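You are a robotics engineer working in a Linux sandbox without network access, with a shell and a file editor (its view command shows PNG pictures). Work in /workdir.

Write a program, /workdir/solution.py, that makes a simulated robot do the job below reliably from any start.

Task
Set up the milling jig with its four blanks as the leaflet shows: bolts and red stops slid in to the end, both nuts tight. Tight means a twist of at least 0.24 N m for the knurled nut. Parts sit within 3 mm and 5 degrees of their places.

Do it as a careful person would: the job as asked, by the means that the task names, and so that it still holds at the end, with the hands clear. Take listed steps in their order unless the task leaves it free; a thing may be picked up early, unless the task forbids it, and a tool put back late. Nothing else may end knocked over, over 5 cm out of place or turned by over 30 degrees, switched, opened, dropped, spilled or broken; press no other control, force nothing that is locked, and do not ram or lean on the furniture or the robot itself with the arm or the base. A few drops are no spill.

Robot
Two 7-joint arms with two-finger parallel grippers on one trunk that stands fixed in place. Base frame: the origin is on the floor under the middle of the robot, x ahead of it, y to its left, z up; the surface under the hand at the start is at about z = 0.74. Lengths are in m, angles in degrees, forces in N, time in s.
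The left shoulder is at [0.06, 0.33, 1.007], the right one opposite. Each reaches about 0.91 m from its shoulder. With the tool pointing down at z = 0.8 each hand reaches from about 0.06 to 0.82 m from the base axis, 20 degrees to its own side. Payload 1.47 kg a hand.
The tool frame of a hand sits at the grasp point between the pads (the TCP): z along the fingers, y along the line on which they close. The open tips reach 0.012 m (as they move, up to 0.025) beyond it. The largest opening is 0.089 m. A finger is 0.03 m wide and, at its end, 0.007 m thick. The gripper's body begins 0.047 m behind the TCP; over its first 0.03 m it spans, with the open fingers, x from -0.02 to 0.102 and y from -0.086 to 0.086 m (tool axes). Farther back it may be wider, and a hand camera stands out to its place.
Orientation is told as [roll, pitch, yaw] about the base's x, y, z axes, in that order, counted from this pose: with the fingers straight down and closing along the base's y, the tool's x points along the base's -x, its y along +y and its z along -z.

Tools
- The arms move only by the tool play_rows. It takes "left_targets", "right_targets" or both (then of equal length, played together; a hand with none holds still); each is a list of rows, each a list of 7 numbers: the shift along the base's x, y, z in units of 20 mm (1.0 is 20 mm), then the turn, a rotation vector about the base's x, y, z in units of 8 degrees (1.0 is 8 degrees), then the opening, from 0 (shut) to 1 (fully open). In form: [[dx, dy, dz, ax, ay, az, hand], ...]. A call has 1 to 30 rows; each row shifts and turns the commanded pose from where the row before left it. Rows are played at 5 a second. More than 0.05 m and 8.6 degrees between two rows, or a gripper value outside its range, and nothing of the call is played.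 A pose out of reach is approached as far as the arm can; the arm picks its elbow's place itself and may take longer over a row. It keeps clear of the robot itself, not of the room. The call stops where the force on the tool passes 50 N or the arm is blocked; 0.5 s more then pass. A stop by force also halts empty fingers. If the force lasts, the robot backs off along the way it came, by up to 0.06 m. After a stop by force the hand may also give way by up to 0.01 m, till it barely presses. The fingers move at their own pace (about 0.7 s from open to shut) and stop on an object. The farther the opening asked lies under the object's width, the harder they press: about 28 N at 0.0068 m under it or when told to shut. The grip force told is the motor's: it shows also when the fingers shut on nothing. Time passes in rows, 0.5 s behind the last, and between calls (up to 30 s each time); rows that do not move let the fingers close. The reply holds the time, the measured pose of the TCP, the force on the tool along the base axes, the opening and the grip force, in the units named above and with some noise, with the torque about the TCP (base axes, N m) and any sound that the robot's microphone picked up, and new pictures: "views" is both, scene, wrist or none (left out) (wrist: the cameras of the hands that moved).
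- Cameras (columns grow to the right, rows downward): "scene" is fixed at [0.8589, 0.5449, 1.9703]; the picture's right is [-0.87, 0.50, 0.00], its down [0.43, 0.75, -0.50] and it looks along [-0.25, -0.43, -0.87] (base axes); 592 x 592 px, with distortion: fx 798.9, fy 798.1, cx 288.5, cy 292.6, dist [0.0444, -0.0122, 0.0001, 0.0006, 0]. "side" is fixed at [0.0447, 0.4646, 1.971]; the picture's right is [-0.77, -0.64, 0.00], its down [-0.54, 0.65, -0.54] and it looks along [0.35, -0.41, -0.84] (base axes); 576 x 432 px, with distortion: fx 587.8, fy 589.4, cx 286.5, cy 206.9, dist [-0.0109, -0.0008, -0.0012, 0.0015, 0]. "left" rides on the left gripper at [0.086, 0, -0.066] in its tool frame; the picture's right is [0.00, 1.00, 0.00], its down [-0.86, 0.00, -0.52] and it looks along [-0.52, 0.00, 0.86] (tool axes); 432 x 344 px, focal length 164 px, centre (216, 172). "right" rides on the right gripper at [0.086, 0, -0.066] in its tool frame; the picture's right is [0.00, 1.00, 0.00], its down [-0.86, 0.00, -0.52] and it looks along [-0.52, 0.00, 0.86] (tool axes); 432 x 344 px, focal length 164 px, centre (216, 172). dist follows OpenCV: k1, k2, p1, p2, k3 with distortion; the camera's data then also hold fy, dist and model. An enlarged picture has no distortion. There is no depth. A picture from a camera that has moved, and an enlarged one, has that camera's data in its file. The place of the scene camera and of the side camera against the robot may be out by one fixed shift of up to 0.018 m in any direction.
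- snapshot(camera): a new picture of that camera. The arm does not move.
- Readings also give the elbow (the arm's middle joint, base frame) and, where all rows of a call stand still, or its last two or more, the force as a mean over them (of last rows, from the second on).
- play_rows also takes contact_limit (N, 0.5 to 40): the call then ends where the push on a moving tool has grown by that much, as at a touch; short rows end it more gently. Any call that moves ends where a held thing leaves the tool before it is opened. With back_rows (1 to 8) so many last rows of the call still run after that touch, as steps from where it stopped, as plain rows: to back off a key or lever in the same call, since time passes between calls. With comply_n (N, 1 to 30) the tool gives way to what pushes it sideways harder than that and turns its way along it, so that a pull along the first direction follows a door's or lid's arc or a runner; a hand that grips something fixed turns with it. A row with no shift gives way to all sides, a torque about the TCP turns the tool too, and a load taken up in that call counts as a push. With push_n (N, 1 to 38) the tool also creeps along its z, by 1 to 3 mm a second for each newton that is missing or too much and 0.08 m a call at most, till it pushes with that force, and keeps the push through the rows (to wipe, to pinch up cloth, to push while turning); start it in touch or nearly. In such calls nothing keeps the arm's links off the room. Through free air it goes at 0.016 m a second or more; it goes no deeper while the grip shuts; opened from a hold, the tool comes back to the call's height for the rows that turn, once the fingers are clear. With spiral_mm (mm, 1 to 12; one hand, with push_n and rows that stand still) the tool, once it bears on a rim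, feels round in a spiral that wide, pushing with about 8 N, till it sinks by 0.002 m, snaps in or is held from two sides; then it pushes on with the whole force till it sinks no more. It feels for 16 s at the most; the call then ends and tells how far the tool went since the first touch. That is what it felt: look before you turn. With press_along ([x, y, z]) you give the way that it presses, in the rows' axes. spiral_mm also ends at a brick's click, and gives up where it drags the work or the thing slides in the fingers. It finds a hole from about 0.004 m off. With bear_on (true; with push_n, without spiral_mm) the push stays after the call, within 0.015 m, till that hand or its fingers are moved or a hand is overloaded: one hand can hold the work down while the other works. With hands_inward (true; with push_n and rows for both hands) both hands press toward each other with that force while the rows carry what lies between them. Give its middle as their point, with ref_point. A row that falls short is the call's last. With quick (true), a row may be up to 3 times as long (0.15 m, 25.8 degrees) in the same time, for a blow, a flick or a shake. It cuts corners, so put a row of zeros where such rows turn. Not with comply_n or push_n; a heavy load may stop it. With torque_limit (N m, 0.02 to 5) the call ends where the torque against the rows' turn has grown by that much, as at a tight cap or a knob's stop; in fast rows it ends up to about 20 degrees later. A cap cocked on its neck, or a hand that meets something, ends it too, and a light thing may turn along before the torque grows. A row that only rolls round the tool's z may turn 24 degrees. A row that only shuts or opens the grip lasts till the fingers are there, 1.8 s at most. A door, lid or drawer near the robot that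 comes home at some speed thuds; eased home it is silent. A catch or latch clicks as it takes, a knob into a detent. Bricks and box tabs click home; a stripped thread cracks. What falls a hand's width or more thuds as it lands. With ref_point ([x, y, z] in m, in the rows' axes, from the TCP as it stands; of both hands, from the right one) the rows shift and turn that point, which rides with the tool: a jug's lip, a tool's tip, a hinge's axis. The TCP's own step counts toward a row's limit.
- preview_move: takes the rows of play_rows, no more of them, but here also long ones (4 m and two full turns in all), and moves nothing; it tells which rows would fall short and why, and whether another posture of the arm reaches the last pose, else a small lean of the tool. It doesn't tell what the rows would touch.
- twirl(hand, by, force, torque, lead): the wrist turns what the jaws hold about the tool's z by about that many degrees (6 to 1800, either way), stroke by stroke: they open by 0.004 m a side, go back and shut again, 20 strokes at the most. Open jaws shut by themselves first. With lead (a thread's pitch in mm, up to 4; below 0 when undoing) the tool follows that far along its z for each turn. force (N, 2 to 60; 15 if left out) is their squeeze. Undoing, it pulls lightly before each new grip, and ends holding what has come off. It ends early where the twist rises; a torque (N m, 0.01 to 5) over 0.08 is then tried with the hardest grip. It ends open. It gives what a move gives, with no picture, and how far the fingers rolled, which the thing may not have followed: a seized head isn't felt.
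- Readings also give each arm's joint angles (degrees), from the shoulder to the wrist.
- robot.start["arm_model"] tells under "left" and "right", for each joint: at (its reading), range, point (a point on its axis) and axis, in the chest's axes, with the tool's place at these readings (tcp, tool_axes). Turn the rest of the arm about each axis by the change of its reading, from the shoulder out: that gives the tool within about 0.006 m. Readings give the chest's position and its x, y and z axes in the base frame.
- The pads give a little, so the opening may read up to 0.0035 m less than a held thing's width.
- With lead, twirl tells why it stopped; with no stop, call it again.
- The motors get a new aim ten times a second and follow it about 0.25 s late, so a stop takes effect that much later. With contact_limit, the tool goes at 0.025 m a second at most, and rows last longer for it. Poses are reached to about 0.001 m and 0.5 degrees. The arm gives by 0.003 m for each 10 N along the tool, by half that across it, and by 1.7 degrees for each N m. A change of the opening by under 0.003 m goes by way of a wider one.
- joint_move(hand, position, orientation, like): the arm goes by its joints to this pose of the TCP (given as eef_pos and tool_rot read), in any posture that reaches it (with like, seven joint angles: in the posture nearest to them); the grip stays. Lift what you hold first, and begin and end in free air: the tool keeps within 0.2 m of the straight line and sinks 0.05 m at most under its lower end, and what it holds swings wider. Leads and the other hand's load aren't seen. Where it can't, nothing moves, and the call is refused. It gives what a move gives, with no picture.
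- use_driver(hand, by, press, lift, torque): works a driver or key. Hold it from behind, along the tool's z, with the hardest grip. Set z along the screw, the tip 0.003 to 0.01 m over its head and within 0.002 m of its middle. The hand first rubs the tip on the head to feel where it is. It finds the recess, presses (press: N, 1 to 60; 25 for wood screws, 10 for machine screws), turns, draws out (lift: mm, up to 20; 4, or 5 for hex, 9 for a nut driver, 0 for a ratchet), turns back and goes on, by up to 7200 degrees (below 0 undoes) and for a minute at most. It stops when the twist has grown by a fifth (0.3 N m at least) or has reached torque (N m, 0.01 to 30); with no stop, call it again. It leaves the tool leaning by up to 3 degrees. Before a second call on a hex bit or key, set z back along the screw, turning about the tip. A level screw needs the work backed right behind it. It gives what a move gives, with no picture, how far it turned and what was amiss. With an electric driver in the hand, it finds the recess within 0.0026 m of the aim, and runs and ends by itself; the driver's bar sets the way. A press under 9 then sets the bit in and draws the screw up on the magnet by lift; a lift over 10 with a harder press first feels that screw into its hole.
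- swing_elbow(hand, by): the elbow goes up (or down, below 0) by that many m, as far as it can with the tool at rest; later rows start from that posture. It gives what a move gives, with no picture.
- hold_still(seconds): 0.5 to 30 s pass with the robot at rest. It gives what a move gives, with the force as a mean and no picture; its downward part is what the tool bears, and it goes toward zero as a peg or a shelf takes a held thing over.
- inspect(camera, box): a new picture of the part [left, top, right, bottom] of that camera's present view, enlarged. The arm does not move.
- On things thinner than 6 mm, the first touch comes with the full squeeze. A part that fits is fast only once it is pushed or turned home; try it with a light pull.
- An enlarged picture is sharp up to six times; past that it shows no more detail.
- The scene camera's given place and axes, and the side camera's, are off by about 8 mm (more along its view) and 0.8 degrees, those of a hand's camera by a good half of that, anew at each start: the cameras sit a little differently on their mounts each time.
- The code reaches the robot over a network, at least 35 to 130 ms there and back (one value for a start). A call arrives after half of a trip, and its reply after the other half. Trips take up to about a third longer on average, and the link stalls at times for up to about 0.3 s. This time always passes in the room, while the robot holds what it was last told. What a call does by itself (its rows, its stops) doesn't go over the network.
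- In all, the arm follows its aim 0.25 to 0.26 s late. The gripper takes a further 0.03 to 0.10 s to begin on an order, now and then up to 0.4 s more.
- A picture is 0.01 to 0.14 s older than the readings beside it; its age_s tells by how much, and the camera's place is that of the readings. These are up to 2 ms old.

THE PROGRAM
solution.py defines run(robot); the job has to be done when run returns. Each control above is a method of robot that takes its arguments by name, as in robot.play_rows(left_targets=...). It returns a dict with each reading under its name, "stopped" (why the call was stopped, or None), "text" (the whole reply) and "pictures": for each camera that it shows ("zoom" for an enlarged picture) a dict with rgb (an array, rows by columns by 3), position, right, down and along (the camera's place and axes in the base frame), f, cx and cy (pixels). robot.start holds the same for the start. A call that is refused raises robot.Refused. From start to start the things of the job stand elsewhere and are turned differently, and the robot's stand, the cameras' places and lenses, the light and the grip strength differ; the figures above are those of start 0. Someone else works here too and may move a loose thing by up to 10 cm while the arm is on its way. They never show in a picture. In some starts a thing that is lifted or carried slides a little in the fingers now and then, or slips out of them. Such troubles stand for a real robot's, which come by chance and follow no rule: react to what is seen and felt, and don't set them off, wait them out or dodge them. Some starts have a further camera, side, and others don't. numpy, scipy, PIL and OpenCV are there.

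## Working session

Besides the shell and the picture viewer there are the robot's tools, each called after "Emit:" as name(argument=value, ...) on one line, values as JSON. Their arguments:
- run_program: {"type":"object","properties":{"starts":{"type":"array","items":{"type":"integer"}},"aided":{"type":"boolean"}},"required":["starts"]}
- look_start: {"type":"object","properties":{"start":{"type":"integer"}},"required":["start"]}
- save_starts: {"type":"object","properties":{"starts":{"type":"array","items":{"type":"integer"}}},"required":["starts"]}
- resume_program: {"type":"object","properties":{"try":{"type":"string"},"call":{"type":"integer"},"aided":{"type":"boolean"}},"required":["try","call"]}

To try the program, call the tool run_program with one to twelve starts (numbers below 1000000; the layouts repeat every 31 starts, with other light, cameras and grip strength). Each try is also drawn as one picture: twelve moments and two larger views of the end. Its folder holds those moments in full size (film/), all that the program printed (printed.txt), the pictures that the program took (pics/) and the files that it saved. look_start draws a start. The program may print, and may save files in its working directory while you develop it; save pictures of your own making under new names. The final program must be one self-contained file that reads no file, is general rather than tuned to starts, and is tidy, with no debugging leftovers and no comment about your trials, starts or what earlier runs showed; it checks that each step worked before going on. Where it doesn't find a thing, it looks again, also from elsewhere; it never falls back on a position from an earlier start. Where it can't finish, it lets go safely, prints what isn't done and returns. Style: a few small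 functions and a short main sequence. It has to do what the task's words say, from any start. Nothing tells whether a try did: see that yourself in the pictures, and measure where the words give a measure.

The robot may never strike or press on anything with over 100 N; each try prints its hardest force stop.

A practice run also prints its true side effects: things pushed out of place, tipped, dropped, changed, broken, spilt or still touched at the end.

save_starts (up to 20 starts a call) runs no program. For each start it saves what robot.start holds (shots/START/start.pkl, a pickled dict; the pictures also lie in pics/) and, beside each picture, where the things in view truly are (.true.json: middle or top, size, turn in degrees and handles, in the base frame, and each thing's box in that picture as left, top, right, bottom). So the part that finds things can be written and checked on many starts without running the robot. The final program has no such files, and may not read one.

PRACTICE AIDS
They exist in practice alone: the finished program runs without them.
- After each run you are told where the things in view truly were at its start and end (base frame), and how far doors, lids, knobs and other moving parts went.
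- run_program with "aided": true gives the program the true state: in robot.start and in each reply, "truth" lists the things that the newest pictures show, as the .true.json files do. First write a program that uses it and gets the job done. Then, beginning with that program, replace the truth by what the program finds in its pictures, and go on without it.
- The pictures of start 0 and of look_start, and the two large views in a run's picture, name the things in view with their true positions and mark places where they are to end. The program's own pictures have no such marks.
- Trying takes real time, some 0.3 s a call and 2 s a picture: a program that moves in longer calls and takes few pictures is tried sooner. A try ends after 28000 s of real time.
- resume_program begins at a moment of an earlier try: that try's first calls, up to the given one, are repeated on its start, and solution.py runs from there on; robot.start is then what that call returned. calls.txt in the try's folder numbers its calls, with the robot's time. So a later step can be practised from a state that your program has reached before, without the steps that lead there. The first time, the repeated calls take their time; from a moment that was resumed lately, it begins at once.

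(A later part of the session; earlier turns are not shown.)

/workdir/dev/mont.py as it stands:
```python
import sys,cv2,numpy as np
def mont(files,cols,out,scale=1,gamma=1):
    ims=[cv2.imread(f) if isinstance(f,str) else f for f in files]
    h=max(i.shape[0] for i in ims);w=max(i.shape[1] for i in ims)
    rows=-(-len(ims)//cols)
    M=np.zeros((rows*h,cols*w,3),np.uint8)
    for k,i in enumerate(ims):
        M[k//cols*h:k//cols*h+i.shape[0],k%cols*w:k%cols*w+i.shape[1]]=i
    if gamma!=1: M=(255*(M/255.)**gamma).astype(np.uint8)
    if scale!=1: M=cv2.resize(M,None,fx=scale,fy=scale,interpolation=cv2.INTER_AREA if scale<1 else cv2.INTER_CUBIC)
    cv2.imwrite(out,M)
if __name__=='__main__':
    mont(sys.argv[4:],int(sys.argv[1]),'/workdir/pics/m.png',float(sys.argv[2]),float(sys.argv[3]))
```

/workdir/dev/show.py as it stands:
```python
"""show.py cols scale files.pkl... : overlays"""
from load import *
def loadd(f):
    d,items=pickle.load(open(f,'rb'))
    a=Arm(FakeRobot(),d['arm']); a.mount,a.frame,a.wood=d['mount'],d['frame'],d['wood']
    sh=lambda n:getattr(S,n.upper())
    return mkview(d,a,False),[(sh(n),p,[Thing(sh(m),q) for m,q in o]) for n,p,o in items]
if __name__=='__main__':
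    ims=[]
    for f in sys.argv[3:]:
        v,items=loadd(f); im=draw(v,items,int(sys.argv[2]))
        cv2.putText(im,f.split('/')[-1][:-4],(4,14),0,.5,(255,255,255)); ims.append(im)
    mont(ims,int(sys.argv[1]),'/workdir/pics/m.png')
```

```bash
cd /workdir && cat src/c_arm.py src/d_bench.py
```

```text
# ---------------------------------------------------------------- arms

FULL_OPENING = 0.089
LENS = at(0.0865, 0, -0.0668, yaw=90) @ at(roll=-31.13)


class Trouble(Exception):
    """A step went wrong; it may be tried again."""


def tool_at(x, y, z, yaw, lean=0.0):
    return at(x, y, z, yaw, lean) @ DOWN


def raised(pose, by):
    return at(z=by) @ pose


def aimed(point, yaw, lean, distance):
    """The tool pose from which the camera looks straight at a point."""
    pose = tool_at(0, 0, 0, yaw, lean)
    return at(*point - apply(pose @ LENS, [0, 0, distance])) @ pose


def eased(count):
    """Shares of a way after each of so many rows, gentle at both ends."""
    speed = np.minimum(1, np.minimum(np.arange(count) + 0.7, np.arange(count)[::-1] + 0.6) / 1.7)
    return np.cumsum(speed) / speed.sum()


class Arm:
    def __init__(self, robot, name):
        self.robot, self.name, self.side = robot, name, 1 if name == "left" else -1
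        self.reply = robot.start
        self.asked = self.opening
        self.mount, self.frame = np.eye(4), np.eye(4)       # corrections, found by calibrate
        self.wood = np.array([140, 115, 85], np.float32)    # the table's colour in its camera
        self.load, self.width = None, 0.0                   # the thing held, posed in the tool frame
        self.home = tool_at(0.36, 0.56 * self.side, 1.02, 90 * self.side)

    def read(self, key):
        return np.array(self.reply[f"{self.name}_{key}"])

    @property
    def pose(self):
        return self.frame @ at(*self.read("eef_pos"), *self.read("tool_rot")[::-1]) @ DOWN

    @property
    def opening(self):
        return float(self.read("opening"))

    @property
    def shoulder(self):
        return apply(self.frame, [0.06, 0.33 * self.side, 1.007])

    def bearing(self, pose):
        x, y = pose[:2, 3] - self.shoulder[:2]
        return np.degrees(np.arctan2(y, x))

    def winding(self, pose):
        """The hand's turn against the arm; the wrist's stops are near 0 and 360."""
        return (np.degrees(np.arctan2(-pose[0, 1], pose[1, 1])) - self.bearing(pose)) % 360

    def slack(self, pose):
        """How much farther the arm could stretch at this pose; below 0 if it doesn't get there."""
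        if abs(self.winding(pose) - 180) > (172 if tilt(pose @ DOWN) < 8 else 75):
            return -1.0
        axis = pose[:3, 2]
        hub = pose[:3, 3] - 0.247 * axis - self.shoulder
        along = hub @ axis
        stretch = np.hypot(along, norm(hub - along * axis) - 0.076)
        return min(0.645 - stretch, stretch - 0.17)

    def way(self, start, end, wound):
        """The poses after each row of a straight move that keeps the wrist, wound so far, within its stops."""
        first, last = (np.r_[pose[:3, 3], angles(pose @ DOWN)] for pose in (start, end))
        change = last - first
        change[3:] = wrapped(change[3:])
        if abs(change[3]) > 12 or apart(start, end) > 0.08:
            change[3] = self.winding(end) - wound + self.bearing(end) - self.bearing(start)
        count = 1
        while np.diff(eased(count), prepend=0).max() * max(norm(change[:3]) / 0.045, norm(change[3:]) / 8.3) > 1:
            count += 1
        return [at(*first + share * change) @ DOWN for share in eased(count)]

    def still(self, count):
        return [[0.0] * 6 + [min(1.0, self.asked / FULL_OPENING)]] * count

    def rows(self, *poses):
        rows, last, wound = [], self.pose, 180 + self.side * self.read("joint angles")[6]
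        for goal in poses:
            for pose in self.way(last, goal, wound + wrapped(self.winding(last) - wound)):
                turn = Rotation.from_matrix((pose @ inv(last))[:3, :3]).as_rotvec(degrees=True)
                step = np.array([(pose - last)[:3, 3] / 0.02, turn / 8]) @ self.frame[:3, :3]
                rows.append(step.ravel().tolist() + self.still(1)[0][6:])
                last, wound = pose, wound + wrapped(self.winding(pose) - wound)
        return rows

    def call(self, control, **options):
        """Use a control of the robot; the answer is why it was stopped, or None."""
        try:
            self.reply = getattr(self.robot, control)(**options)
        except self.robot.Refused as refusal:
            raise Trouble(f"the {self.name} arm refused: {refusal}") from None
        log_call(self, control, options)  # DBG
        return self.reply["stopped"]

    def play(self, rows, **options):
        for first in range(0, len(rows), 30):
            stopped = self.call("play_rows", **{f"{self.name}_targets": rows[first:first + 30]}, **options)
            if self.load and self.opening < self.width - 0.006:
                name, self.load = self.load.shape.name, None
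                raise Trouble(f"a {name} slipped out of the {self.name} hand")
            if stopped:
                return stopped

    def move(self, *poses):
        """Move through free air."""
        stopped = self.play(self.rows(*poses) + self.still(1))
        if stopped:
            raise Trouble(f"the {self.name} arm was stopped: {stopped}")

    def feel(self, shift, force):
        """Move slowly; the answer is whether the tool touched something on the way."""
        return self.play(self.rows(at(*shift) @ self.pose), contact_limit=force) is not None

    def way_to(self, pose):
        return (pose - self.pose)[:3, 3]

    def reach(self, pose, within=0.005):
        for _ in range(3):
            if norm(self.way_to(pose)) < within and norm(pose - self.pose) < 0.03:
                return
            self.move(pose)
        raise Trouble(f"the {self.name} arm doesn't get to its place")

    def settle(self, pose):
        """Come as near to a pose as the arm can; it moves in whole millimetres and half degrees."""
        self.move(pose)
        for _ in range(3):
            turn = Rotation.from_matrix((pose @ inv(self.pose))[:3, :3]).as_rotvec(degrees=True)
            shift, turn = np.round(self.way_to(pose) * 950) / 1000, np.round(turn * 1.3) / 2
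            if not shift[:2].any() and not turn.any():
                break
            self.play([[*(shift / 0.02).tolist(), *(turn / 8).tolist(), self.still(1)[0][6]]])
        log("   settled", self.way_to(pose) * 1000)  # DBG

    def grip(self, opening):
        self.asked = opening
        self.play(self.still(1))

    def regrip(self):
        """Let the load stand by itself for a moment."""
        self.asked = self.width + 0.005
        loose, self.asked = self.still(3), 0
        self.play(loose + self.still(1))

    def straighten_elbow(self):
        """Bring the elbow back over the line from shoulder to hand, with the hand where it is."""
        joints, pose = self.read("joint angles"), self.pose
        like = [-self.side * self.bearing(pose), joints[1] * np.cos(np.radians(joints[2])), 0, joints[3], 0,
                joints[5], self.side * (self.winding(pose) - 180)]
        self.call("joint_move", hand=self.name, position=self.read("eef_pos").tolist(),
                  orientation=self.read("tool_rot").tolist(), like=[float(angle) for angle in like])

    def look(self):
        return View(self, self.robot.snapshot(camera=self.name)["pictures"][self.name], wide=True)

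    def look_at(self, point, radius):
        """An enlarged picture of a ball around this point."""
        x, y, depth = apply(inv(self.pose @ LENS), point)
        size = np.array([216, 172])
        half = size * np.clip(163.5 * radius * norm([x, y, depth]) / depth ** 2 / 172, 1 / 6, 1)
        middle = np.clip(size + 163.5 * np.array([x, y]) / depth, half, 2 * size - half)
        box = [int(round(value)) for value in (*middle - half, *middle + half)]
        return View(self, self.robot.inspect(camera=self.name, box=box)["pictures"]["zoom"], wide=False)


# ---------------------------------------------------------------- what stands where

def find_jig(views):
    """The jig's pose, roughly, or None."""
    fits = [(None, 0.5)]
    for x, y, turn, _ in blobs(layer(views, JIG.colour, TABLE + JIG.level), JIG.skin, range(-20, 21, 5), 8, 3):
        guess = at(x, y, TABLE, turn)
        for view in sorted(views, key=lambda view: apart(view.pose, guess))[:2]:
            fits.append(spot_jig(view, guess, (-3, 0, 3)))
    log("jig", [(fit[0][:3, 3], fit[1]) for fit in fits[1:]])  # DBG
    pose = max(fits, key=lambda fit: fit[1])[0]
    return None if pose is None else raised(pose, TABLE - pose[2, 3])


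def find_furniture(views, jig):
    """The leaflet behind the jig, and the bin."""
    leaflet, score = locate(views, LEAFLET, jig @ at(0.2, pitch=30), 0.12, range(-24, 25, 2), step=0.006)
    log("leaflet", leaflet[:2, 3], angles(leaflet), score)  # DBG
    furniture = [Thing(LEAFLET, leaflet)]
    for x, y, turn, _ in blobs(layer(views, BIN.colour, TABLE + BIN.level), BIN.skin, [0], 8, 1):
        pose, score = locate(views, BIN, at(x, y, TABLE, turn), 0.08, range(-12, 13, 3), step=0.005)
        log("bin", x, y, pose[:2, 3], angles(pose)[0], score)  # DBG
        furniture.append(Thing(BIN, pose))
    return furniture


def sightings(views, shape, known):
    """Places where a part of this shape seems to stand, each with the weight of its evidence."""
    shares = layer(views, shape.colour, TABLE + shape.level)
    places = blobs(shares, shape.skin, range(0, 180, 15) if shape.period else [0], 3, shape.count + 6)
    for x, y, turn, _ in places:
        thing = Thing(shape, at(x, y, TABLE, turn))
        if any(other.covers(thing) for other in known):
            continue
        near = sorted((view for view in views if view.shows(thing, known)),
                      key=lambda view: apart(view.pose, thing.pose))[:3]
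        if near:
            turns = [a + b for a in range(0, shape.period, 180) for b in (-14, 0, 14)] or [0]
            thing.pose, score = locate(near, shape, thing.pose, 0.006, turns, known, step=0.002)
            log2("   seen", shape.name, thing.pose[:2, 3], angles(thing.pose)[0], score)  # DBG
            if score > 0.33:
                yield (score - 0.25) * len(shape.edges(UP)), thing


class Bench:
    """The arms, and all that is known of the table."""

    def __init__(self, robot):
        self.arms = [Arm(robot, "left"), Arm(robot, "right")]
        self.arm = self.arms[1]     # the one at work; the other waits at home
        self.jig, self.furniture, self.loose, self.mounted = None, [], [], []

    def imagined(self, loose, more=()):
        """The table with only these loose parts, and with more seats filled."""
        bench = copy(self)
        bench.loose, bench.mounted = list(loose), self.mounted + list(more)
        return bench

    def things(self, *but):
        return [thing for thing in [Thing(JIG, self.jig)] + self.furniture + self.loose + self.mounted
                if thing not in but]

    def missing(self, shape):
        return shape.count - sum(part.shape is shape for part in self.loose + self.mounted + [self.arm.load] if part)

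    def has_gone(self, part, views):
        others = self.things(part)
        views = [view for view in views if view.shows(part, others)]
        return bool(views) and locate(views, part.shape, part.pose, 0.004, others=others, step=0.002)[1] < 0.3

    def scan(self, views):
        """Bring the list of loose parts up to date with these pictures."""
        gone = [part for part in self.loose if self.has_gone(part, views)]
        log2("   gone", [(part.shape.name, part.pose[:2, 3]) for part in gone])  # DBG
        wanted = [shape for shape in PARTS if self.missing(shape) or any(part.shape is shape for part in gone)]
        seen = [sighting for shape in wanted for sighting in sightings(views, shape, self.things(*gone))]
        for _, thing in sorted(seen, key=lambda sighting: -sighting[0]):
            if any(other.covers(thing) or thing.covers(other) for other in self.things(*gone)):
                continue
            was = [part for part in gone if part.shape is thing.shape]
            if was:
                part = min(was, key=lambda part: apart(part.pose, thing.pose))
                log("   moved", part.shape.name, part.pose[:2, 3], thing.pose[:2, 3])  # DBG
                part.pose = thing.pose
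                gone.remove(part)
            elif self.missing(thing.shape):
                log("   found", thing.shape.name, thing.pose[:2, 3])  # DBG
                self.loose.append(thing)
```

```bash
cd /workdir && cat src/e_plan.py src/g_main.py
```

```text
# ---------------------------------------------------------------- planning

GAP = 0.005         # air between each finger and a part before the grip
CRUISE = 0.145      # all but the leaflet is lower than this
AMPLE = 0.007       # more room than this is no better
STYLES = sorted(product((0, 12, 24, 36), (0, -0.005, 0.005, -0.01, 0.01)),
                key=lambda style: style[0] / 12000 + abs(style[1]) / 5)       # lean, and shift along the pads


@dataclass(eq=False)
class Seat(Thing):
    """A part where it is to end, and the pose at which the last, straight part of its way begins."""
    entry: np.ndarray

    @property
    def path(self):
        shares = spaced(0, 1, 0.25) if apart(self.pose, self.entry) > 0.01 else [1]
        return [self.entry + share * (self.pose - self.entry) for share in shares]


@dataclass
class Plan:
    merit: float
    room: float
    arm: Arm
    part: Thing
    grasp: np.ndarray       # the tool in the part's frame
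    width: float
    seat: Seat
    turn: float             # of the part in its seat


def seats(jig):
    """The seats in the order of the leaflet."""
    def slid(shape, x, y, half):
        return Seat(shape, jig @ at(x, y, APRON), jig @ at(MOUTH - half - 0.005, y, APRON))

    def lowered(shape, x, y, z, rim, yaw=0):
        return Seat(shape, jig @ at(x, y, z, yaw), jig @ at(x, y, rim + 0.004, yaw))

    return ([slid(BOLT, 0, y, 0.014) for y in SLOTS] + [slid(STOP, -0.0365, y, 0.0225) for y in SLOTS]
            + [lowered(PIN, PIN_HOLE, 0, APRON, PLATE)]
            + [lowered(LINER, 0, y, APRON, PLATE) for y in BORES]
            + [lowered(BLANK, 0, y, APRON, 0.054) for y in BORES]
            + [lowered(CLAMP, 0, y, 0.082, 0.12, 90) for y in SLOTS]
            + [lowered(WASHER, 0, y, 0.096, 0.12) for y in SLOTS]
            + [lowered(NUT, 0, y, 0.104, 0.12) for y in SLOTS])


def grasps(shape, lean, shift):
    """For each turn of the hand about a part: the tool in the part's frame, and the part's width."""
    x, z = shape.grip
    height = max(z, 0.002 + 0.015 * np.sin(np.radians(lean)))
    if height + shift * np.tan(np.radians(lean)) > z + 0.003:
        return {}
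    turns = range(0, 360, 90 if len(shape.widths) > 1 else 10)
    widths = {turn: shape.widths[turn // 90 % len(shape.widths)] for turn in turns}
    return {turn: (at(x, 0, height, turn) @ tool_at(shift, 0, 0, 0, lean) @ at(z=-tip_depth(width)), width)
            for turn, width in widths.items()}


@cache
def hand_bounds(width):
    fingers = finger(width)
    low, high = (np.array([getattr(box, end) for box in fingers + HAND]) for end in ("low", "high"))
    high[:len(fingers), 1] += GAP
    return low.T[..., None], high.T[..., None]


def clearance(tool, width, points):
    """How near the hand comes to those points that are not under its fingertips."""
    lowest = tool[2, 3] + tool[2, 2] * tip_depth(width) - 0.015 * abs(tool[2, 0])
    local = tool[:3, :3].T @ (points[points[:, 2] > lowest - 0.001] - tool[:3, 3]).T
    local[1] = abs(local[1])
    local = local[:, None, (local[1] < 0.09) & (local[0] > -0.07) & (local[0] < 0.12)]
    low, high = hand_bounds(width)
    return np.maximum(low - local, local - high).max(0).min(initial=1.0)


def overhead(tool, hang):
    """The pose above this one in which all that hangs so far under the tool clears the parts."""
    return raised(tool, max(0, TABLE + CRUISE + hang - tool[2, 3]))


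def in_front(tool, jig):
    """This pose, drawn back from the leaflet."""
    return at(x=min(0, jig[0, 3] + 0.08 - tool[0, 3])) @ tool


def obstacles(bench, pose, *but):
    points = np.vstack([thing.skin for thing in bench.things(*but)])
    return points[norm(points[:, :2] - pose[:2, 3], axis=1) < 0.06 + 1.5 * (points[:, 2] - TABLE)]


def room(bench, arm, poses, grasp, width, points):
    """The least room of an arm that comes down to the first of a part's poses and goes through the rest."""
    above = overhead(poses[0] @ grasp, grasp[2, 3])
    tools = [pose @ grasp for pose in poses] + [in_front(above, bench.jig)]
    if any(arm.slack(tool) < 0.006 for tool in (above, tools[0], *tools[-2:])):
        return -1.0
    return min(AMPLE, *(clearance(tool, width, points) for tool in tools))


def best_plan(bench, parts, seat=None, styles=STYLES, but=None):
    """The best way to take one of these parts, and to bring it to the seat if one is given."""
    shape, best, least_cost = parts[0].shape, Plan(-1, -1, *[None] * 6), 1
    points = {thing: obstacles(bench, thing.pose, thing, but) for thing in parts + [seat] if thing}
    for lean, shift in styles:
        cost, options = lean / 12000 + abs(shift) / 5, grasps(shape, lean, shift)
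        if AMPLE - cost <= best.room - least_cost:
            break
        for arm in bench.arms:
            def ways(thing, poses):
                rooms = {turn: room(bench, arm, poses, *option, points[thing]) for turn, option in options.items()}
                return [(turn, value, arm.winding(poses[0] @ options[turn][0]))
                        for turn, value in rooms.items() if value > -1]

            puts = ways(seat, seat.path) if seat else [(0, AMPLE, 180)]
            takes = [(part, *way) for part in parts if puts for way in ways(part, [part.pose])]
            waking = 0.0005 * (apart(arm.pose, arm.home) < 0.02)
            for (part, a, take, first), (b, put, last) in product(takes, puts):
                turning = abs(first - 180) + abs(last - 180) / 2 + abs(first - last)
                crossing = max(0, -arm.side * part.pose[1, 3] - 0.1)
                merit = min(take, put) - cost - turning / 500000 - crossing / 200 - waking
                if merit > best.merit and not (seat and shape.period and (b - a) % shape.period):
                    best, least_cost = Plan(merit, min(take, put), arm, part, *options[a], seat, b - a), cost
    return best


def free_spots(bench, part, near):
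    """Places on the table before the jig with room around them, the nearest first."""
    others = KDTree(np.vstack([thing.skin[:, :2] for thing in bench.things(part)]))
    spots = [at(bench.jig[0, 3] - x, y, TABLE) for x in (0.17, 0.21, 0.25, 0.29) for y in spaced(-0.3, 0.3, 0.04)]
    return sorted((spot for spot in spots if others.query(spot[:2, 3])[0] > 0.07), key=lambda spot: apart(spot, near))


def plan_aside(bench, part, seat=None):
    """A way to set a part down on a free spot, from which it can then go to the seat if one is given."""
    enough, best = min(0.005, best_plan(bench, [part]).room - 0.001), None
    for spot in free_spots(bench, part, at(0.5, (part.pose[1, 3] + (seat or part).pose[1, 3]) / 4)):
        for turn in range(0, part.shape.period or 1, 30):
            pose = spot @ at(yaw=turn)
            if seat and best_plan(bench, [Thing(part.shape, pose)], seat, STYLES[:1], but=part).room < 0.002:
                continue
            plan = best_plan(bench, [part], Seat(part.shape, pose, raised(pose, 0.006)), but=part)
            best = plan if best is None or plan.merit > best.merit else best
            if best.room >= enough:
                return best
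    return best


def plan_release(bench):
    """A way to set the load down on a free spot, as it is held."""
    arm = bench.arm
    part, grasp = Thing(arm.load.shape, arm.pose @ arm.load.pose), inv(arm.load.pose)
    for spot, turn in product(free_spots(bench, part, arm.pose), sorted(range(-180, 180, 30), key=abs)):
        pose = spot @ at(yaw=angles(part.pose)[0] + turn)
        space = room(bench, arm, [pose], grasp, arm.width, obstacles(bench, pose))
        if space > 0.002:
            return Plan(space, space, arm, part, grasp, arm.width, Seat(part.shape, pose, raised(pose, 0.01)), 0)
    raise Trouble(f"there is no free spot for the {part.shape.name}")


def must_go_first(bench, seat, part):
    """A loose part that stands in the way to a seat, or that can't be taken once the seat is filled."""
    way = KDTree(Thing(seat.shape, seat.entry).skin)
    now, later = bench.imagined([]), bench.imagined([], [seat])
    for other in bench.loose:
        high = other.skin[other.skin[:, 2] > seat.entry[2, 3] + 0.001]
        if other is part or apart(other.pose, seat.pose) > 0.16:
            continue
        if len(high) and way.query(high)[0].min() < 0.015:
            return other
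        left = best_plan(later, [other]).room
        if left < 0.003 and left < best_plan(now, [other]).room - 0.001:
            return other


def detours(bench, parts, seat, styles):
    """Moves that may make more room, each with the room that it has and makes."""
    easiest = best_plan(bench, parts)
    if easiest.arm:
        yield plan_aside(bench, easiest.part, seat), AMPLE
    for other in bench.loose:
        if other not in parts and any(apart(other.pose, thing.pose) < 0.13 for thing in parts + [seat]):
            rest = bench.imagined(part for part in bench.loose if part is not other)
            made = max(best_plan(rest, parts, seat, styles).room,
                       best_plan(rest, parts).room if easiest.room < 0.003 else -1)
            if made > easiest.room + 0.001 or easiest.room >= 0.003:
                yield plan_aside(bench, other), made


def next_plan(bench, seat):
    """The next move toward filling a seat: straight there, or first onto a free spot."""
    parts = [part for part in bench.loose if part.shape is seat.shape]
    if not parts:
        raise Trouble(f"no {seat.shape.name} is to be seen")
    styles = STYLES[:1] if seat.shape is NUT else STYLES
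    plan = best_plan(bench, parts, seat, styles)
    first = must_go_first(bench, seat, plan.part)
    if first:
        plan = plan_aside(bench, first, seat if first in parts else None) or plan
    elif plan.room < 0.003:
        best = plan.room + 0.001
        for detour, made in detours(bench, parts, seat, styles):
            if detour and min(detour.room, made) > best:
                plan, best = detour, min(detour.room, made) + 0.001
            if best > 0.004:
                break
    if plan.room < -0.003:
        raise Trouble(f"no hand gets at a {seat.shape.name}")
    return plan


# ---------------------------------------------------------------- the job

def sweep(arm, x):
    """Wide pictures of an arm's half of the table, looking outward and then inward."""
    views = []
    for yaw, ahead, ys in ((90, 0.61, (0.05, 0.28, 0.5)), (270, 0.45, (0.5, 0.28, 0.05))):
        for y in ys:
            arm.move(tool_at(ahead + x, arm.side * y, 1.0, arm.side * yaw))
            views.append(arm.look())
    return views


def close_ups(arm, jig):
    """Pictures of the jig from three sides."""
    views, point = [], apply(jig, [-0.01, 0.08 * arm.side, PLATE])
    for yaw, lean in ((270, 0), (180, 15), (90, 0)):
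        arm.move(aimed(point, arm.side * yaw, lean, 0.215))
        views.append(arm.look_at(point, 0.095))
    return views


def get_bearings(bench, arm):
    """Find the jig and calibrate an arm's camera on it; the answer is the wide pictures taken."""
    wide, jig = [], bench.jig
    for x in (0, -0.08, 0.05):
        wide += sweep(arm, x)
        if bench.jig is None:
            jig = find_jig(wide)
        if jig is not None:
            close = close_ups(arm, jig)
            calibrate(arm, close + wide, jig)
            KEEP[arm.name], KEEP["cal" + arm.name] = wide, close  # DBG
            log("calibrated", arm.name, arm.mount[:3, 3] * 1000, angles(arm.mount), (inv(arm.frame) @ jig)[:3, 3] * 1000, angles(arm.frame), [quality([view], JIG_TOP, jig) for view in close])  # DBG
            arm.move(raised(arm.pose, 0.06))
            if min(quality([view], JIG_TOP, jig) for view in close) > 0.55:
                bench.jig = jig
                return wide
    raise Trouble(f"the {arm.name} camera doesn't find the jig")


def survey(bench):
    """Find the jig and all that stands around it."""
    left, right = bench.arms
    right.move(right.home)
    bench.arm = left
    views = get_bearings(bench, left)
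    left.move(left.home)
    bench.arm, right.frame = right, left.frame
    views += get_bearings(bench, right)
    pickle.dump(({k: [vdict(v) for v in vs] for k, vs in KEEP.items()}, bench.jig), open("views.pkl", "wb"))  # DBG
    bench.furniture = find_furniture(views, bench.jig)
    bench.scan(views)
    log("missing", [(s.name, bench.missing(s)) for s in PARTS if bench.missing(s)])  # DBG


def look_around(bench):
    """Look from one place after another, the nearest first, till no part is missing."""
    spots = [at(x, y) for x, y in product((0.36, 0.52, 0.68), spaced(-0.54, 0.54, 0.18))]
    views = [bench.arm.look()]
    bench.scan(views)
    for spot in sorted(spots, key=lambda spot: apart(spot, bench.arm.pose)):
        if not any(bench.missing(shape) for shape in PARTS):
            return
        arm = bench.arm if bench.arm.side * spot[1, 3] > -0.1 else bench.arms[bench.arm.side > 0]
        pose = tool_at(*spot[:2, 3], 0.96, arm.bearing(spot) + 120)
        if arm.slack(pose) > 0.01 and spot[0, 3] < bench.jig[0, 3] + 0.1:
            call_on(bench, arm)
            travel(bench, pose)
            views.append(arm.look())
            bench.scan(views[-3:])
    log("missing", [(s.name, bench.missing(s)) for s in PARTS if bench.missing(s)])  # DBG


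def free_hand(bench):
    """Set down what the hand holds, and lift it clear."""
    arm = bench.arm
    if arm.load:
        set_down(bench, plan_release(bench))
    elif arm.asked == 0:
        arm.grip(min(FULL_OPENING, arm.opening + 2 * GAP))
    arm.move(overhead(arm.pose, 0.06))


def fill(bench, seat):
    """Bring a part into its seat, setting aside what is in the way."""
    for _ in range(6):
        if seat in bench.mounted:
            break
        save_state(bench)  # DBG
        plan = next_plan(bench, seat)
        log("PLAN", describe(plan), "" if plan.seat is seat else "ASIDE")  # DBG
        take(bench, plan)
        (mount if plan.seat is seat else set_down)(bench, plan)
    else:
        raise Trouble(f"there is no room for a {seat.shape.name}")
    if seat.shape is NUT:
        tighten(bench, seat)
    confirm(bench, seat)


def persist(bench, step, *arguments):
    """Do a step; after a trouble, free the hand, look around and try again."""
    for attempt in range(4):
        try:
            if attempt:
                free_hand(bench)
                look_around(bench)
            return step(bench, *arguments)
        except Trouble as trouble:
            print(f"Trouble: {trouble}")
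            log("TROUBLE", trouble)  # DBG
            last = trouble
            if str(trouble).count("slipped"): dump("slip", bench.arm.look())  # DBG
            if str(trouble).startswith("no ") and attempt > 1: break  # DBG
    raise last


def park(bench):
    """Leave both hands empty and at home."""
    try:
        free_hand(bench)
        travel(bench, bench.arm.home)
    except Trouble as trouble:
        print(f"The {bench.arm.name} hand is not at home: {trouble}")


def run(robot):
    bench = Bench(robot)
    try:
        if not load_state(bench):  # DBG
          survey(bench)
        for seat in seats(bench.jig)[len(bench.mounted):]:
            persist(bench, fill, seat)
        print("The jig is set up.")
    except Trouble as trouble:
        left = [seat.shape.name for seat in seats(np.eye(4))[len(bench.mounted):]]
        print(f"Not done, as {trouble}. Still to be mounted: {', '.join(left) or 'nothing'}.")
    if bench.jig is not None:
        park(bench)
```

```bash
cd /workdir && cat src/f_act.py; cat dev/logs.py dev/brief.py dev/sum.sh
```

```text
# ---------------------------------------------------------------- handling

TORQUE = 0.35       # N m, for the nuts
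PITCH = 1.5         # mm, of their thread
THREAD = 0.008      # a nut stands this far over its seat where its thread begins


def hang(arm):
    """How far the fingers and their load reach under the TCP."""
    depth = 0.027
    if arm.load:
        depth = max(depth, -(arm.load.skin @ arm.pose[2, :3]).min())
    return depth


def travel(bench, goal):
    """Go up, over and down to a pose, passing in front of the leaflet."""
    arm = bench.arm
    up, over = overhead(arm.pose, hang(arm)), overhead(goal, hang(arm))
    stops = [arm.pose]
    for pose in (up, in_front(up, bench.jig), in_front(over, bench.jig), over):
        if norm(pose - stops[-1]) > 0.004:
            stops.append(pose)
    arm.move(*stops[1:])
    arm.reach(over)
    arm.reach(goal)


def call_on(bench, arm):
    """Send the other arm home, and give this one a good posture."""
    if bench.arm is not arm:
        travel(bench, bench.arm.home)
        bench.arm = arm
    if abs(arm.read("joint angles")[2]) > 50:
        arm.move(overhead(arm.pose, 0.1), overhead(in_front(arm.pose, bench.jig), 0.1))
        arm.straighten_elbow()


def measure(bench, part, flips=(0,)):
    """Look closely at a part that rests on something; the answer is its pose, or None."""
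    view = bench.arm.look_at(part.middle, max(0.04, 0.7 * part.shape.height))
    others = bench.things(part)
    turns = [a + b for a in flips for b in (-6, 0, 6)] if part.shape.period else [0]
    pose, score = locate([view], part.shape, part.pose, 0.006, turns, others)
    log("   measure", part.shape.name, (pose - part.pose)[:3, 3] * 1000, angles(inv(part.pose) @ pose)[0], score)  # DBG
    dump("measure_" + part.shape.name, view, (part.shape, pose, others))  # DBG
    return pose if score > 0.35 else None


def approach(bench, plan):
    """Bring the open fingers over a part, and make sure that it and its neighbours are as planned."""
    arm, part, before = plan.arm, plan.part, plan.part.pose
    call_on(bench, arm)
    arm.asked = plan.width + 2 * GAP
    travel(bench, overhead(before @ plan.grasp, hang(arm)))
    bench.scan([arm.look()])
    if part.pose is not before:
        raise Trouble(f"a {part.shape.name} has been moved")
    if room(bench, arm, [before], plan.grasp, plan.width, obstacles(bench, before, part)) < plan.room - 0.003:
        raise Trouble(f"something new stands beside a {part.shape.name}")
    arm.move(raised(before @ plan.grasp, part.shape.height - part.shape.grip[1] + 0.02))
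    pose = measure(bench, part, range(0, part.shape.period, 180))
    if pose is None:
        bench.loose.remove(part)
        raise Trouble(f"a {part.shape.name} is no longer where it was")
    part.pose = pose
    space = room(bench, arm, [pose], plan.grasp, plan.width, obstacles(bench, pose, part))
    if abs(angles(inv(before) @ pose)[0]) > 30 or space < min(0.002, plan.room - 0.002):
        raise Trouble(f"the way to a {part.shape.name} is not as planned")
    return space


def grasp_part(plan, tight):
    """Come down around a part and shut the fingers on it."""
    arm, part, name = plan.arm, plan.part, plan.part.shape.name
    tool = part.pose @ plan.grasp
    above = raised(tool, part.shape.height - part.shape.grip[1] + 0.004)
    arm.reach(above, 0.0025)
    if tight:
        arm.settle(above)
    if arm.feel(arm.way_to(tool), 4) and norm(arm.way_to(tool)) > 0.003:
        raise Trouble(f"the fingers met something on the way to a {name}")
    if part.shape in (BOLT, PIN) and abs(arm.way_to(tool) @ tool[:3, 1]) > 0.0008:
        arm.settle(tool)
    arm.grip(0)
    if abs(arm.opening - plan.width + 0.001) > 0.0035:
        raise Trouble(f"the fingers missed a {name}")
    held = inv(arm.pose) @ part.pose
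    middle = apply(held, [part.shape.grip[0], 0, part.shape.grip[1]])
    arm.load, arm.width = Thing(part.shape, at(y=-middle[1]) @ held), plan.width


def take(bench, plan):
    space = approach(bench, plan)
    grasp_part(plan, tight=space < 0.005)
    bench.loose.remove(plan.part)


def check_load(arm, view):
    """Measure how the load sits in the fingers: as it was taken, slid along them, or also tilted."""
    shape, tool = arm.load.shape, arm.pose
    x, y, z = tool[:3, :3].T
    expected, pads, none = tool @ arm.load.pose, tool @ at(z=tip_depth(arm.width) - 0.008), np.zeros(3)
    spun = [expected @ at(yaw=turn) for turn in (range(-84, 90, 12) if shape is BOLT else [0])]
    tilted = [pads @ at(pitch=angle) @ inv(pads) @ pose for pose in spun for angle in range(-24, 25, 4)]
    twists = [np.r_[x, none], np.r_[y, none]] + [np.r_[none, expected[:3, 2]]] * bool(shape.period)
    down = expected[:3, 2]
    fits = []
    for doubt, guesses, axes, span, more in ((0, spun, [x, y], 0.002, []),
                                             (0.05, spun, [x, down], 0.014, [np.r_[down, none]]),
                                             (0.12, tilted, [x, z], 0.014, [np.r_[z, none], np.r_[none, y]])):
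        for guess in search([view], shape, guesses, axes, span, 0.001):
            pose = refine([view], shape, guess, np.array(twists + more))
            sideways = abs(x @ (pose @ inv(expected) @ pads - pads)[:3, 3])
            fits.append((quality([view], shape, pose) - doubt - 0.1 * ramp(sideways, 0.001, 0.003), pose))
            log2("      fit", doubt, (inv(tool) @ (pose - expected))[:3, 3] * 1000, angles(inv(expected) @ pose), fits[-1][0])  # DBG
    score, pose = max(fits, key=lambda fit: fit[0])
    log("   hold", shape.name, (inv(tool) @ (pose - expected))[:3, 3] * 1000, angles(inv(expected) @ pose), [max(f[0] for f in part) for part in np.array_split(np.array(fits, object), [min(3, len(spun)), 2 * min(3, len(spun))])])  # DBG
    dump("hold_" + shape.name, view, (shape, pose), (shape, expected))  # DBG
    if score < 0.2:
        raise Trouble(f"a {shape.name} isn't seen in the fingers")
    arm.load.pose = inv(tool) @ pose


def sight(bench, seat):
    """Measure the load and its seat in one picture; the answer is how far the seat lies from where it was thought."""
    arm = bench.arm
    load = Thing(arm.load.shape, arm.pose @ arm.load.pose)
    view = arm.look_at((load.middle + seat.entry[:3, 3]) / 2 - 0.01 * UP, 0.07)
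    check_load(arm, view)
    load.pose = arm.pose @ arm.load.pose
    others = bench.things()[1:] + [load]
    jig = refine([view], JIG_TOP, bench.jig, SHIFT_AND_TURN, others, reaches=(7, 4, 3, 2))
    shift = jig @ inv(bench.jig) if quality([view], JIG_TOP, jig, others) > 0.5 else np.eye(4)
    log("   jig", (shift @ seat.entry - seat.entry)[:3, 3] * 1000, angles(shift)[0], quality([view], JIG_TOP, jig, others))  # DBG
    items = [(load.shape, load.pose), (JIG_TOP, jig, others)]  # DBG
    if seat.shape in (CLAMP, WASHER, NUT):
        end = shift @ raised(seat.entry, -0.004)
        pose, score = locate([view], BOLT_END, end, 0.003, others=[load], step=0.0005)
        log("   bolt end", (pose - end)[:3, 3] * 1000, score)  # DBG
        items.append((BOLT_END, pose, [load]))  # DBG
        if score > 0.3:
            shift = pose @ inv(end) @ shift
    dump("sight_" + seat.shape.name, view, *items)  # DBG
    return shift


def slide_in(arm, entry, end):
    """Set the load on the apron and push it along the slot to the end."""
    arm.settle(raised(entry, 0.006))
    if not arm.feel(-0.014 * UP, 2.5):
        return False
    log("   apron", arm.way_to(entry) * -1000)  # DBG
    arm.regrip()
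    way = (end - entry)[:3, 3]
    touched = arm.feel(way * (1 + 0.007 / norm(way)), 7)
    log("   slid to", (arm.pose - end)[:3, 3] * 1000)  # DBG
    if touched and apart(arm.pose, end) < 0.004:
        return True
    arm.feel(arm.way_to(entry) * [1, 1, 0], 20)
    return False


def lower_in(arm, entry, end):
    """Lower the load into its hole, or over its bolt."""
    arm.settle(entry)
    arm.feel(UP * (arm.way_to(end)[2] - 0.005), 8)
    log("   lowered to", (arm.pose - end)[:3, 3] * 1000)  # DBG
    if arm.way_to(end)[2] < -0.002:
        arm.play(arm.still(2), push_n=12, spiral_mm=3, press_along=[0, 0, -1])
        arm.feel(UP * (arm.way_to(end)[2] - 0.005), 8)
        log("   SPIRAL to", (arm.pose - end)[:3, 3] * 1000)  # DBG
    if arm.way_to(end)[2] > -0.002:
        return True
    arm.feel(UP * arm.way_to(entry)[2], 20)
    return False


def twirl(arm, by):
    """Turn a nut on its bolt; the answer is whether the twist rose to the full torque."""
    arm.load = None
    stopped = arm.call("twirl", hand=arm.name, by=by, force=15, torque=TORQUE, lead=PITCH)
    arm.asked = arm.opening
    return "torque asked for" in (stopped or "")


def start_nut(arm, entry, end):
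    """Set the nut on its bolt and turn it till the thread has taken."""
    if not lower_in(arm, entry, raised(end, THREAD)):
        return False
    twirl(arm, 400)
    return True


def let_go(bench):
    arm = bench.arm
    arm.load = None
    arm.grip(arm.width + 2 * GAP)
    arm.move(overhead(raised(arm.pose, 0.03), hang(arm)))


def mount(bench, plan):
    """Bring the load into its seat."""
    arm, seat, turn = plan.arm, plan.seat, at(yaw=plan.turn)
    fit = {BOLT: slide_in, STOP: slide_in, NUT: start_nut}.get(seat.shape, lower_in)
    for _ in range(3):
        back = at(x=-0.025 if seat.shape is CLAMP else 0)
        travel(bench, raised(seat.entry @ turn @ inv(arm.load.pose) @ back, 0.03))
        shift = sight(bench, seat)
        if fit(arm, *(shift @ pose @ turn @ inv(arm.load.pose) for pose in (seat.entry, seat.pose))):
            bench.mounted.append(seat)
            return let_go(bench)
    raise Trouble(f"a {seat.shape.name} doesn't go into its place")


def set_down(bench, plan):
    """Set the load down on a free spot."""
    arm, part = plan.arm, Thing(plan.seat.shape, plan.seat.pose @ at(yaw=plan.turn))
    travel(bench, raised(part.pose @ inv(arm.load.pose), 0.035))
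    check_load(arm, arm.look_at(apply(arm.pose, arm.load.middle), 0.06))
    end = part.pose @ inv(arm.load.pose)
    arm.move(raised(end, 0.008))
    arm.feel(arm.way_to(raised(end, -0.008)), 4)
    log("   set down", (arm.pose - end)[:3, 3] * 1000)  # DBG
    bench.loose.append(part)
    let_go(bench)


def tighten(bench, seat):
    """Run a nut down its bolt till it is tight, and try the torque once more."""
    plan = best_plan(bench, [seat], styles=STYLES[:1])
    arm, tool, tight = plan.arm, seat.pose @ plan.grasp, 0
    call_on(bench, arm)
    arm.asked, arm.width = plan.width + 2 * GAP, plan.width
    travel(bench, raised(tool, 0.025))
    for _ in range(7):
        arm.settle(tool_at(*tool[:3, 3], angles(arm.pose @ DOWN)[0]))
        tight = tight + 1 if twirl(arm, 1800) else 0
        if tight == 2:
            return let_go(bench)
    raise Trouble("a nut doesn't get tight")


def misfit(seat, pose):
    """How far a part is from its seat, as a share of what is allowed."""
    turn = abs(angles(inv(seat.pose) @ pose)[0]) if seat.shape is CLAMP else 0
    return max(apart(seat.pose, pose) / 0.003, turn / 5)


def confirm(bench, seat):
    """Look whether a part sits right, from a second side if the first leaves a doubt."""
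    arm, pose = bench.arm, measure(bench, seat)
    for winding in (150, 240):
        if pose is not None and misfit(seat, pose) < 0.8:
            return
        yaw = winding + arm.bearing(seat.pose)
        travel(bench, overhead(tool_at(*seat.pose[:3, 3], yaw), hang(arm)))
        pose = measure(bench, seat)
    if pose is None or misfit(seat, pose) > 1:
        raise Trouble(f"a {seat.shape.name} doesn't sit right")


# ---- dev only
import pickle, time, os
np.set_printoptions(precision=4, suppress=True, linewidth=200)
LOG = []; T0 = time.time()
CLOCK = [0.0, 0]
def _fmt(a):
    if isinstance(a, (float, np.floating)): return "%.4g" % a
    if isinstance(a, (list, tuple)): return "[" + " ".join(_fmt(x) for x in a) + "]"
    return str(a)
def log2(*a):
    s = "%5.0f %4.0f %4.0f " % (CLOCK[0], time.time() - T0, time.process_time()) + " ".join(_fmt(x) for x in a)
    LOG.append(s)
    if os.environ.get("VERB"): print(s)
    else:
        with open("log.txt", "a") as f: f.write(s + "\n")
def log(*a):
    log2(*a)
    if not os.environ.get("VERB") and os.environ.get("SHOW"): print(LOG[-1])
def log_call(arm, control, options):
    r = arm.reply; CLOCK[0] = r["clock"]
    o = {k: (len(v) if k.endswith("targets") else v) for k, v in options.items() if k not in ("position", "orientation", "like")}
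    p = arm.pose
    log2("      .", control, o, (p[:3, 3] * 1000).round(1), angles(p @ DOWN).round(1), "F", arm.read("ft_force"), "M", arm.read("moment"), "o", arm.opening, "j", arm.read("joint angles").round().astype(int), (r["stopped"] or "").replace("the twist at the wrist rose to the torque asked for", "TIGHT").replace("the force on the tool changed by as much as was asked; the commanded pose now lies on the row's line, as far along as the tool got", "TOUCH"))
    extra = [l for l in r["text"].split("\n") if not l.startswith(("left_", "right_", "clock", "chest", "left joints allow", "right joints allow", "stopped in")) and l.strip()]
    extra = [l for l in extra if not l.startswith(("stopped: the twist",))]
    if extra: log2("        |", " | ".join(extra)[:500])
def draw(v, items, scale=2):
    im = cv2.resize((255 * (v.rgb[..., ::-1] / 255.) ** .7).astype(np.uint8), None, fx=scale, fy=scale, interpolation=cv2.INTER_CUBIC)
    for k, it in enumerate(items):
        for p in v.edges(*it)[1]:
            x, y = ((p + .5) * scale).astype(int); im[y, x] = ((0, 255, 0), (255, 0, 255), (0, 255, 255))[k % 3]
    return im
def vdict(v):
    return dict(arm=v.arm.name, rgb=v.rgb, f=v.f, centre=v.centre, told=v.told, tool_in_camera=v.tool_in_camera, opening=2 * v.fingers[0].low[1], mount=v.arm.mount, frame=v.arm.frame, wood=v.arm.wood)
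def dump(tag, v, *items):
    CLOCK[1] += 1
    name = "d%03d_%s" % (CLOCK[1], tag)
    pass
    pickle.dump((vdict(v), [(i[0].name if i[0] not in (JIG_TOP, BOLT_END) else "jig_top" if i[0] is JIG_TOP else "bolt_end", i[1], [(o.shape.name, o.pose) for o in (i[2] if len(i) > 2 else [])]) for i in items]), open(name + ".pkl", "wb"))
    log2("      pic", name)
KEEP = {}
RESUME = None
def describe(p):
    T = p.part.pose @ p.grasp; G = p.seat.pose @ at(yaw=p.turn) @ p.grasp
    return '%-6s %-5s room %4.1f from %s yaw %4.0f lean %2.0f w %.0f shift %.0f psi %3.0f -> %s yaw %4.0f psi %3.0f' % (p.part.shape.name, p.arm.name, p.room * 1000, p.part.pose[:2, 3].round(3), angles(T @ DOWN)[0], tilt(T @ DOWN), p.width * 1000, 1000 * norm((p.grasp @ at(z=tip_depth(p.width)))[:2, 3] - [p.part.shape.grip[0], 0]), p.arm.winding(T), p.seat.pose[:2, 3].round(3), angles(G @ DOWN)[0], p.arm.winding(G))
def save_state(b):
    t = max(a.reply["clock"] for a in b.arms)
    L = lambda X: [(k.shape.name, k.pose) for k in X]
    pickle.dump((b.jig, L(b.furniture), L(b.loose), L(b.mounted), [(a.mount, a.frame, a.wood, a.asked) for a in b.arms]), open("state_%07.1f.pkl" % t, "wb"))
def load_state(b):
    if RESUME is None or b.arms[0].reply["clock"] < 1: return False
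    b.jig, F, L, M, A = pickle.loads(RESUME)
    b.furniture, b.loose, b.mounted = ([Thing(globals()[n.upper()], p) for n, p in X] for X in (F, L, M))
    for a, x in zip(b.arms, A): a.mount, a.frame, a.wood, a.asked = x
    b.arm = max(b.arms, key=lambda a: apart(a.pose, a.home))
    return True
"""one line per move"""
import sys,glob,re
for r in sys.argv[1:]:
  for f in sorted(glob.glob(f'/workdir/runs/{r}*/log.txt')):
    print('==',f.split('/')[-2]); cur=''; surveyed=False
    num=lambda s:[float(x) for x in re.findall(r'-?\d+\.?\d*(?:e[-+]?\d+)?',s)]
    for l in open(f):
        t=l[:5].strip(); b=l[16:].strip(); w=b.split(' ')[0]
        if w=='PLAN':
            if cur: print(cur)
            m=re.match(r'PLAN (\w+) +(\w+) +room +(\S+) .*lean +(\d+) w (\d+) shift (\d+)',b)
            cur='%4s %-6s %s r%s L%s w%s s%s%s'%(t,m[1],m[2][0],m[3],m[4],m[5],m[6],' ASIDE' if 'ASIDE' in b else '')
        elif w=='measure': n=num(b); cur+=' |m %.1f,%.1f %.0fd q%.2f'%(n[0],n[1],n[3],n[4])
        elif w=='hold': n=num(b); cur+=' |h %.1f,%.1f q%.2f/%.2f'%(n[0],n[1],n[-2],n[-1]); last=n
        elif w=='SLID': cur+=' SLID(%.1f,%.1f,%.1f %.0f,%.0f,%.0f)'%tuple(last[6:12])
        elif w=='jig' and cur: n=num(b); cur+=' j%.1f q%.2f'%((n[0]**2+n[1]**2+n[2]**2)**.5,n[-1])
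        elif w=='bolt': n=num(b); cur+=' b%.1f,%.1f q%.2f'%(n[0],n[1],n[-1])
        elif w in('apron','slid','lowered','SPIRAL','set'): n=num(b); cur+=' %s %.1f,%.1f,%.1f'%(w[:3] if w!='SPIRAL' else w,*n[:3])
        elif b.startswith('| fingers'): cur+=' tw%d'%num(b)[0]
        elif b.startswith('. twirl'): cur+=' T' if 'TIGHT' in b else (' '+b[b.rindex(']')+1:].strip())
        elif w in('TROUBLE','moved','missing','calibrated','leaflet') or (w=='found' and surveyed) or (w=='|' ) or (b.startswith('. ') and 'stopped' in b and 'TOUCH' not in b):
            if cur: print(cur); cur='      '
            if w=='missing': surveyed=True
            print('%4s    !! %s'%(t,b[:230]))
    print(cur); print('end',l[:16])
#!/bin/bash
# short digest of a run
grep -v "seen\|  \. play_rows\|pic d\|gone \[\]\|spot\|found" /workdir/runs/$1*/log.txt | cut -c1-${2:-190}
```

```bash
cd /workdir && cat dev/t14.py; cat dev/load.py; ls runs; ls runs/012_start1 | head -50; cat start0/pics/000_left.json
```

```text
from show import *
for run in ('010_start0','012_start1','011_start1'):
  for arm in('left','right'):
    rows=[]
    for f in sorted(glob.glob(f'/workdir/runs/{run}/d*.pkl')):
        d,_=pickle.load(open(f,'rb'))
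        if d['arm']!=arm: continue
        T=d['told']@d['tool_in_camera']; c=inv(d['tool_in_camera'])
        rows.append((angles(T@DOWN)[0],c[:3,3]*1000,angles(c@inv(LENS)),T[:3,3]))
    print(run,arm)
    for r in sorted(rows,key=lambda r:r[0])[::3]: print('  %5.0f'%r[0],r[1].round(2),r[2].round(2),r[3].round(2))
import sys,pickle,json,glob,numpy as np,cv2,time
import types
S=types.ModuleType('S'); sys.modules['S']=S
src=''.join(open(f).read() for f in sorted(glob.glob('/workdir/src/[a-h]_*.py')))+open('/workdir/dev/logs.py').read()
exec(compile(src,'/workdir/_all.py','exec'),S.__dict__); open('/workdir/_all.py','w').write(src)
from S import *
np.set_printoptions(precision=4,suppress=True,linewidth=160)
class FakeRobot:
    start={f'{n}_{k}':v for n in('left','right') for k,v in(('opening',.089),('eef_pos',[.4,0,1]),('tool_rot',[0,0,0]))}
def mkview(d,arm,wide,opening=.089):
    v=View.__new__(View); v.arm=arm
    for k in('rgb','f','centre','told','tool_in_camera'): setattr(v,k,d[k])
    v.fingers=finger(d.get('opening',opening))+[PALM]
    sm=cv2.GaussianBlur(v.rgb.astype(np.float32),(0,0),.7)
    if wide: arm.wood=wood_colour(sm,arm.wood)
    v.image=sm/arm.wood; v.fields={}
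    return v
def load(run):
    V,jig=pickle.load(open(glob.glob(f'/workdir/runs/{run}/views.pkl')[0],'rb'))
    b=Bench(FakeRobot()); arms={a.name:a for a in b.arms}
    return {k:[mkview(d,arms[d['arm']],not k.startswith('cal')) for d in vs] for k,vs in V.items()},b,arms
def truth(start):
    out={}
    for f in glob.glob(f'/workdir/shots/{start}/pics/*.true.json'):
        for t in json.load(open(f))['things']: out[(t['name'],tuple(t['centre']))]=t
    return list(out.values())
sys.path.insert(0,'/workdir/dev')
from mont import mont
002_start1
003_start1
004_start1
005_start1
006_start7
007_start0
007_start3
008_start0
009_start0
010_start0
011_start1
012_start1
calls.txt
d001_measure_bolt.pkl
d002_sight_bolt.pkl
d003_sight_bolt.pkl
d004_sight_bolt.pkl
d005_measure_bolt.pkl
d006_sight_bolt.pkl
d007_sight_bolt.pkl
d008_sight_bolt.pkl
d009_measure_bolt.pkl
d010_measure_bolt.pkl
d011_sight_bolt.pkl
d012_measure_bolt.pkl
film
film.png
log.txt
pics
printed.txt
solution.py
state_00072.9.pkl
state_00147.0.pkl
state_00205.1.pkl
state_00336.3.pkl
state_00368.8.pkl
state_00502.7.pkl
state_00611.0.pkl
views.pkl
{"position": [0.3597, 0.1182, 1.0851], "right": [-0.0007, 1.0, 0.0002], "down": [0.856, 0.0005, 0.5169], "along": [0.5169, 0.0005, -0.856], "f": 163.5, "cx": 216.0, "cy": 172.0, "age_s": 0.05}
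```

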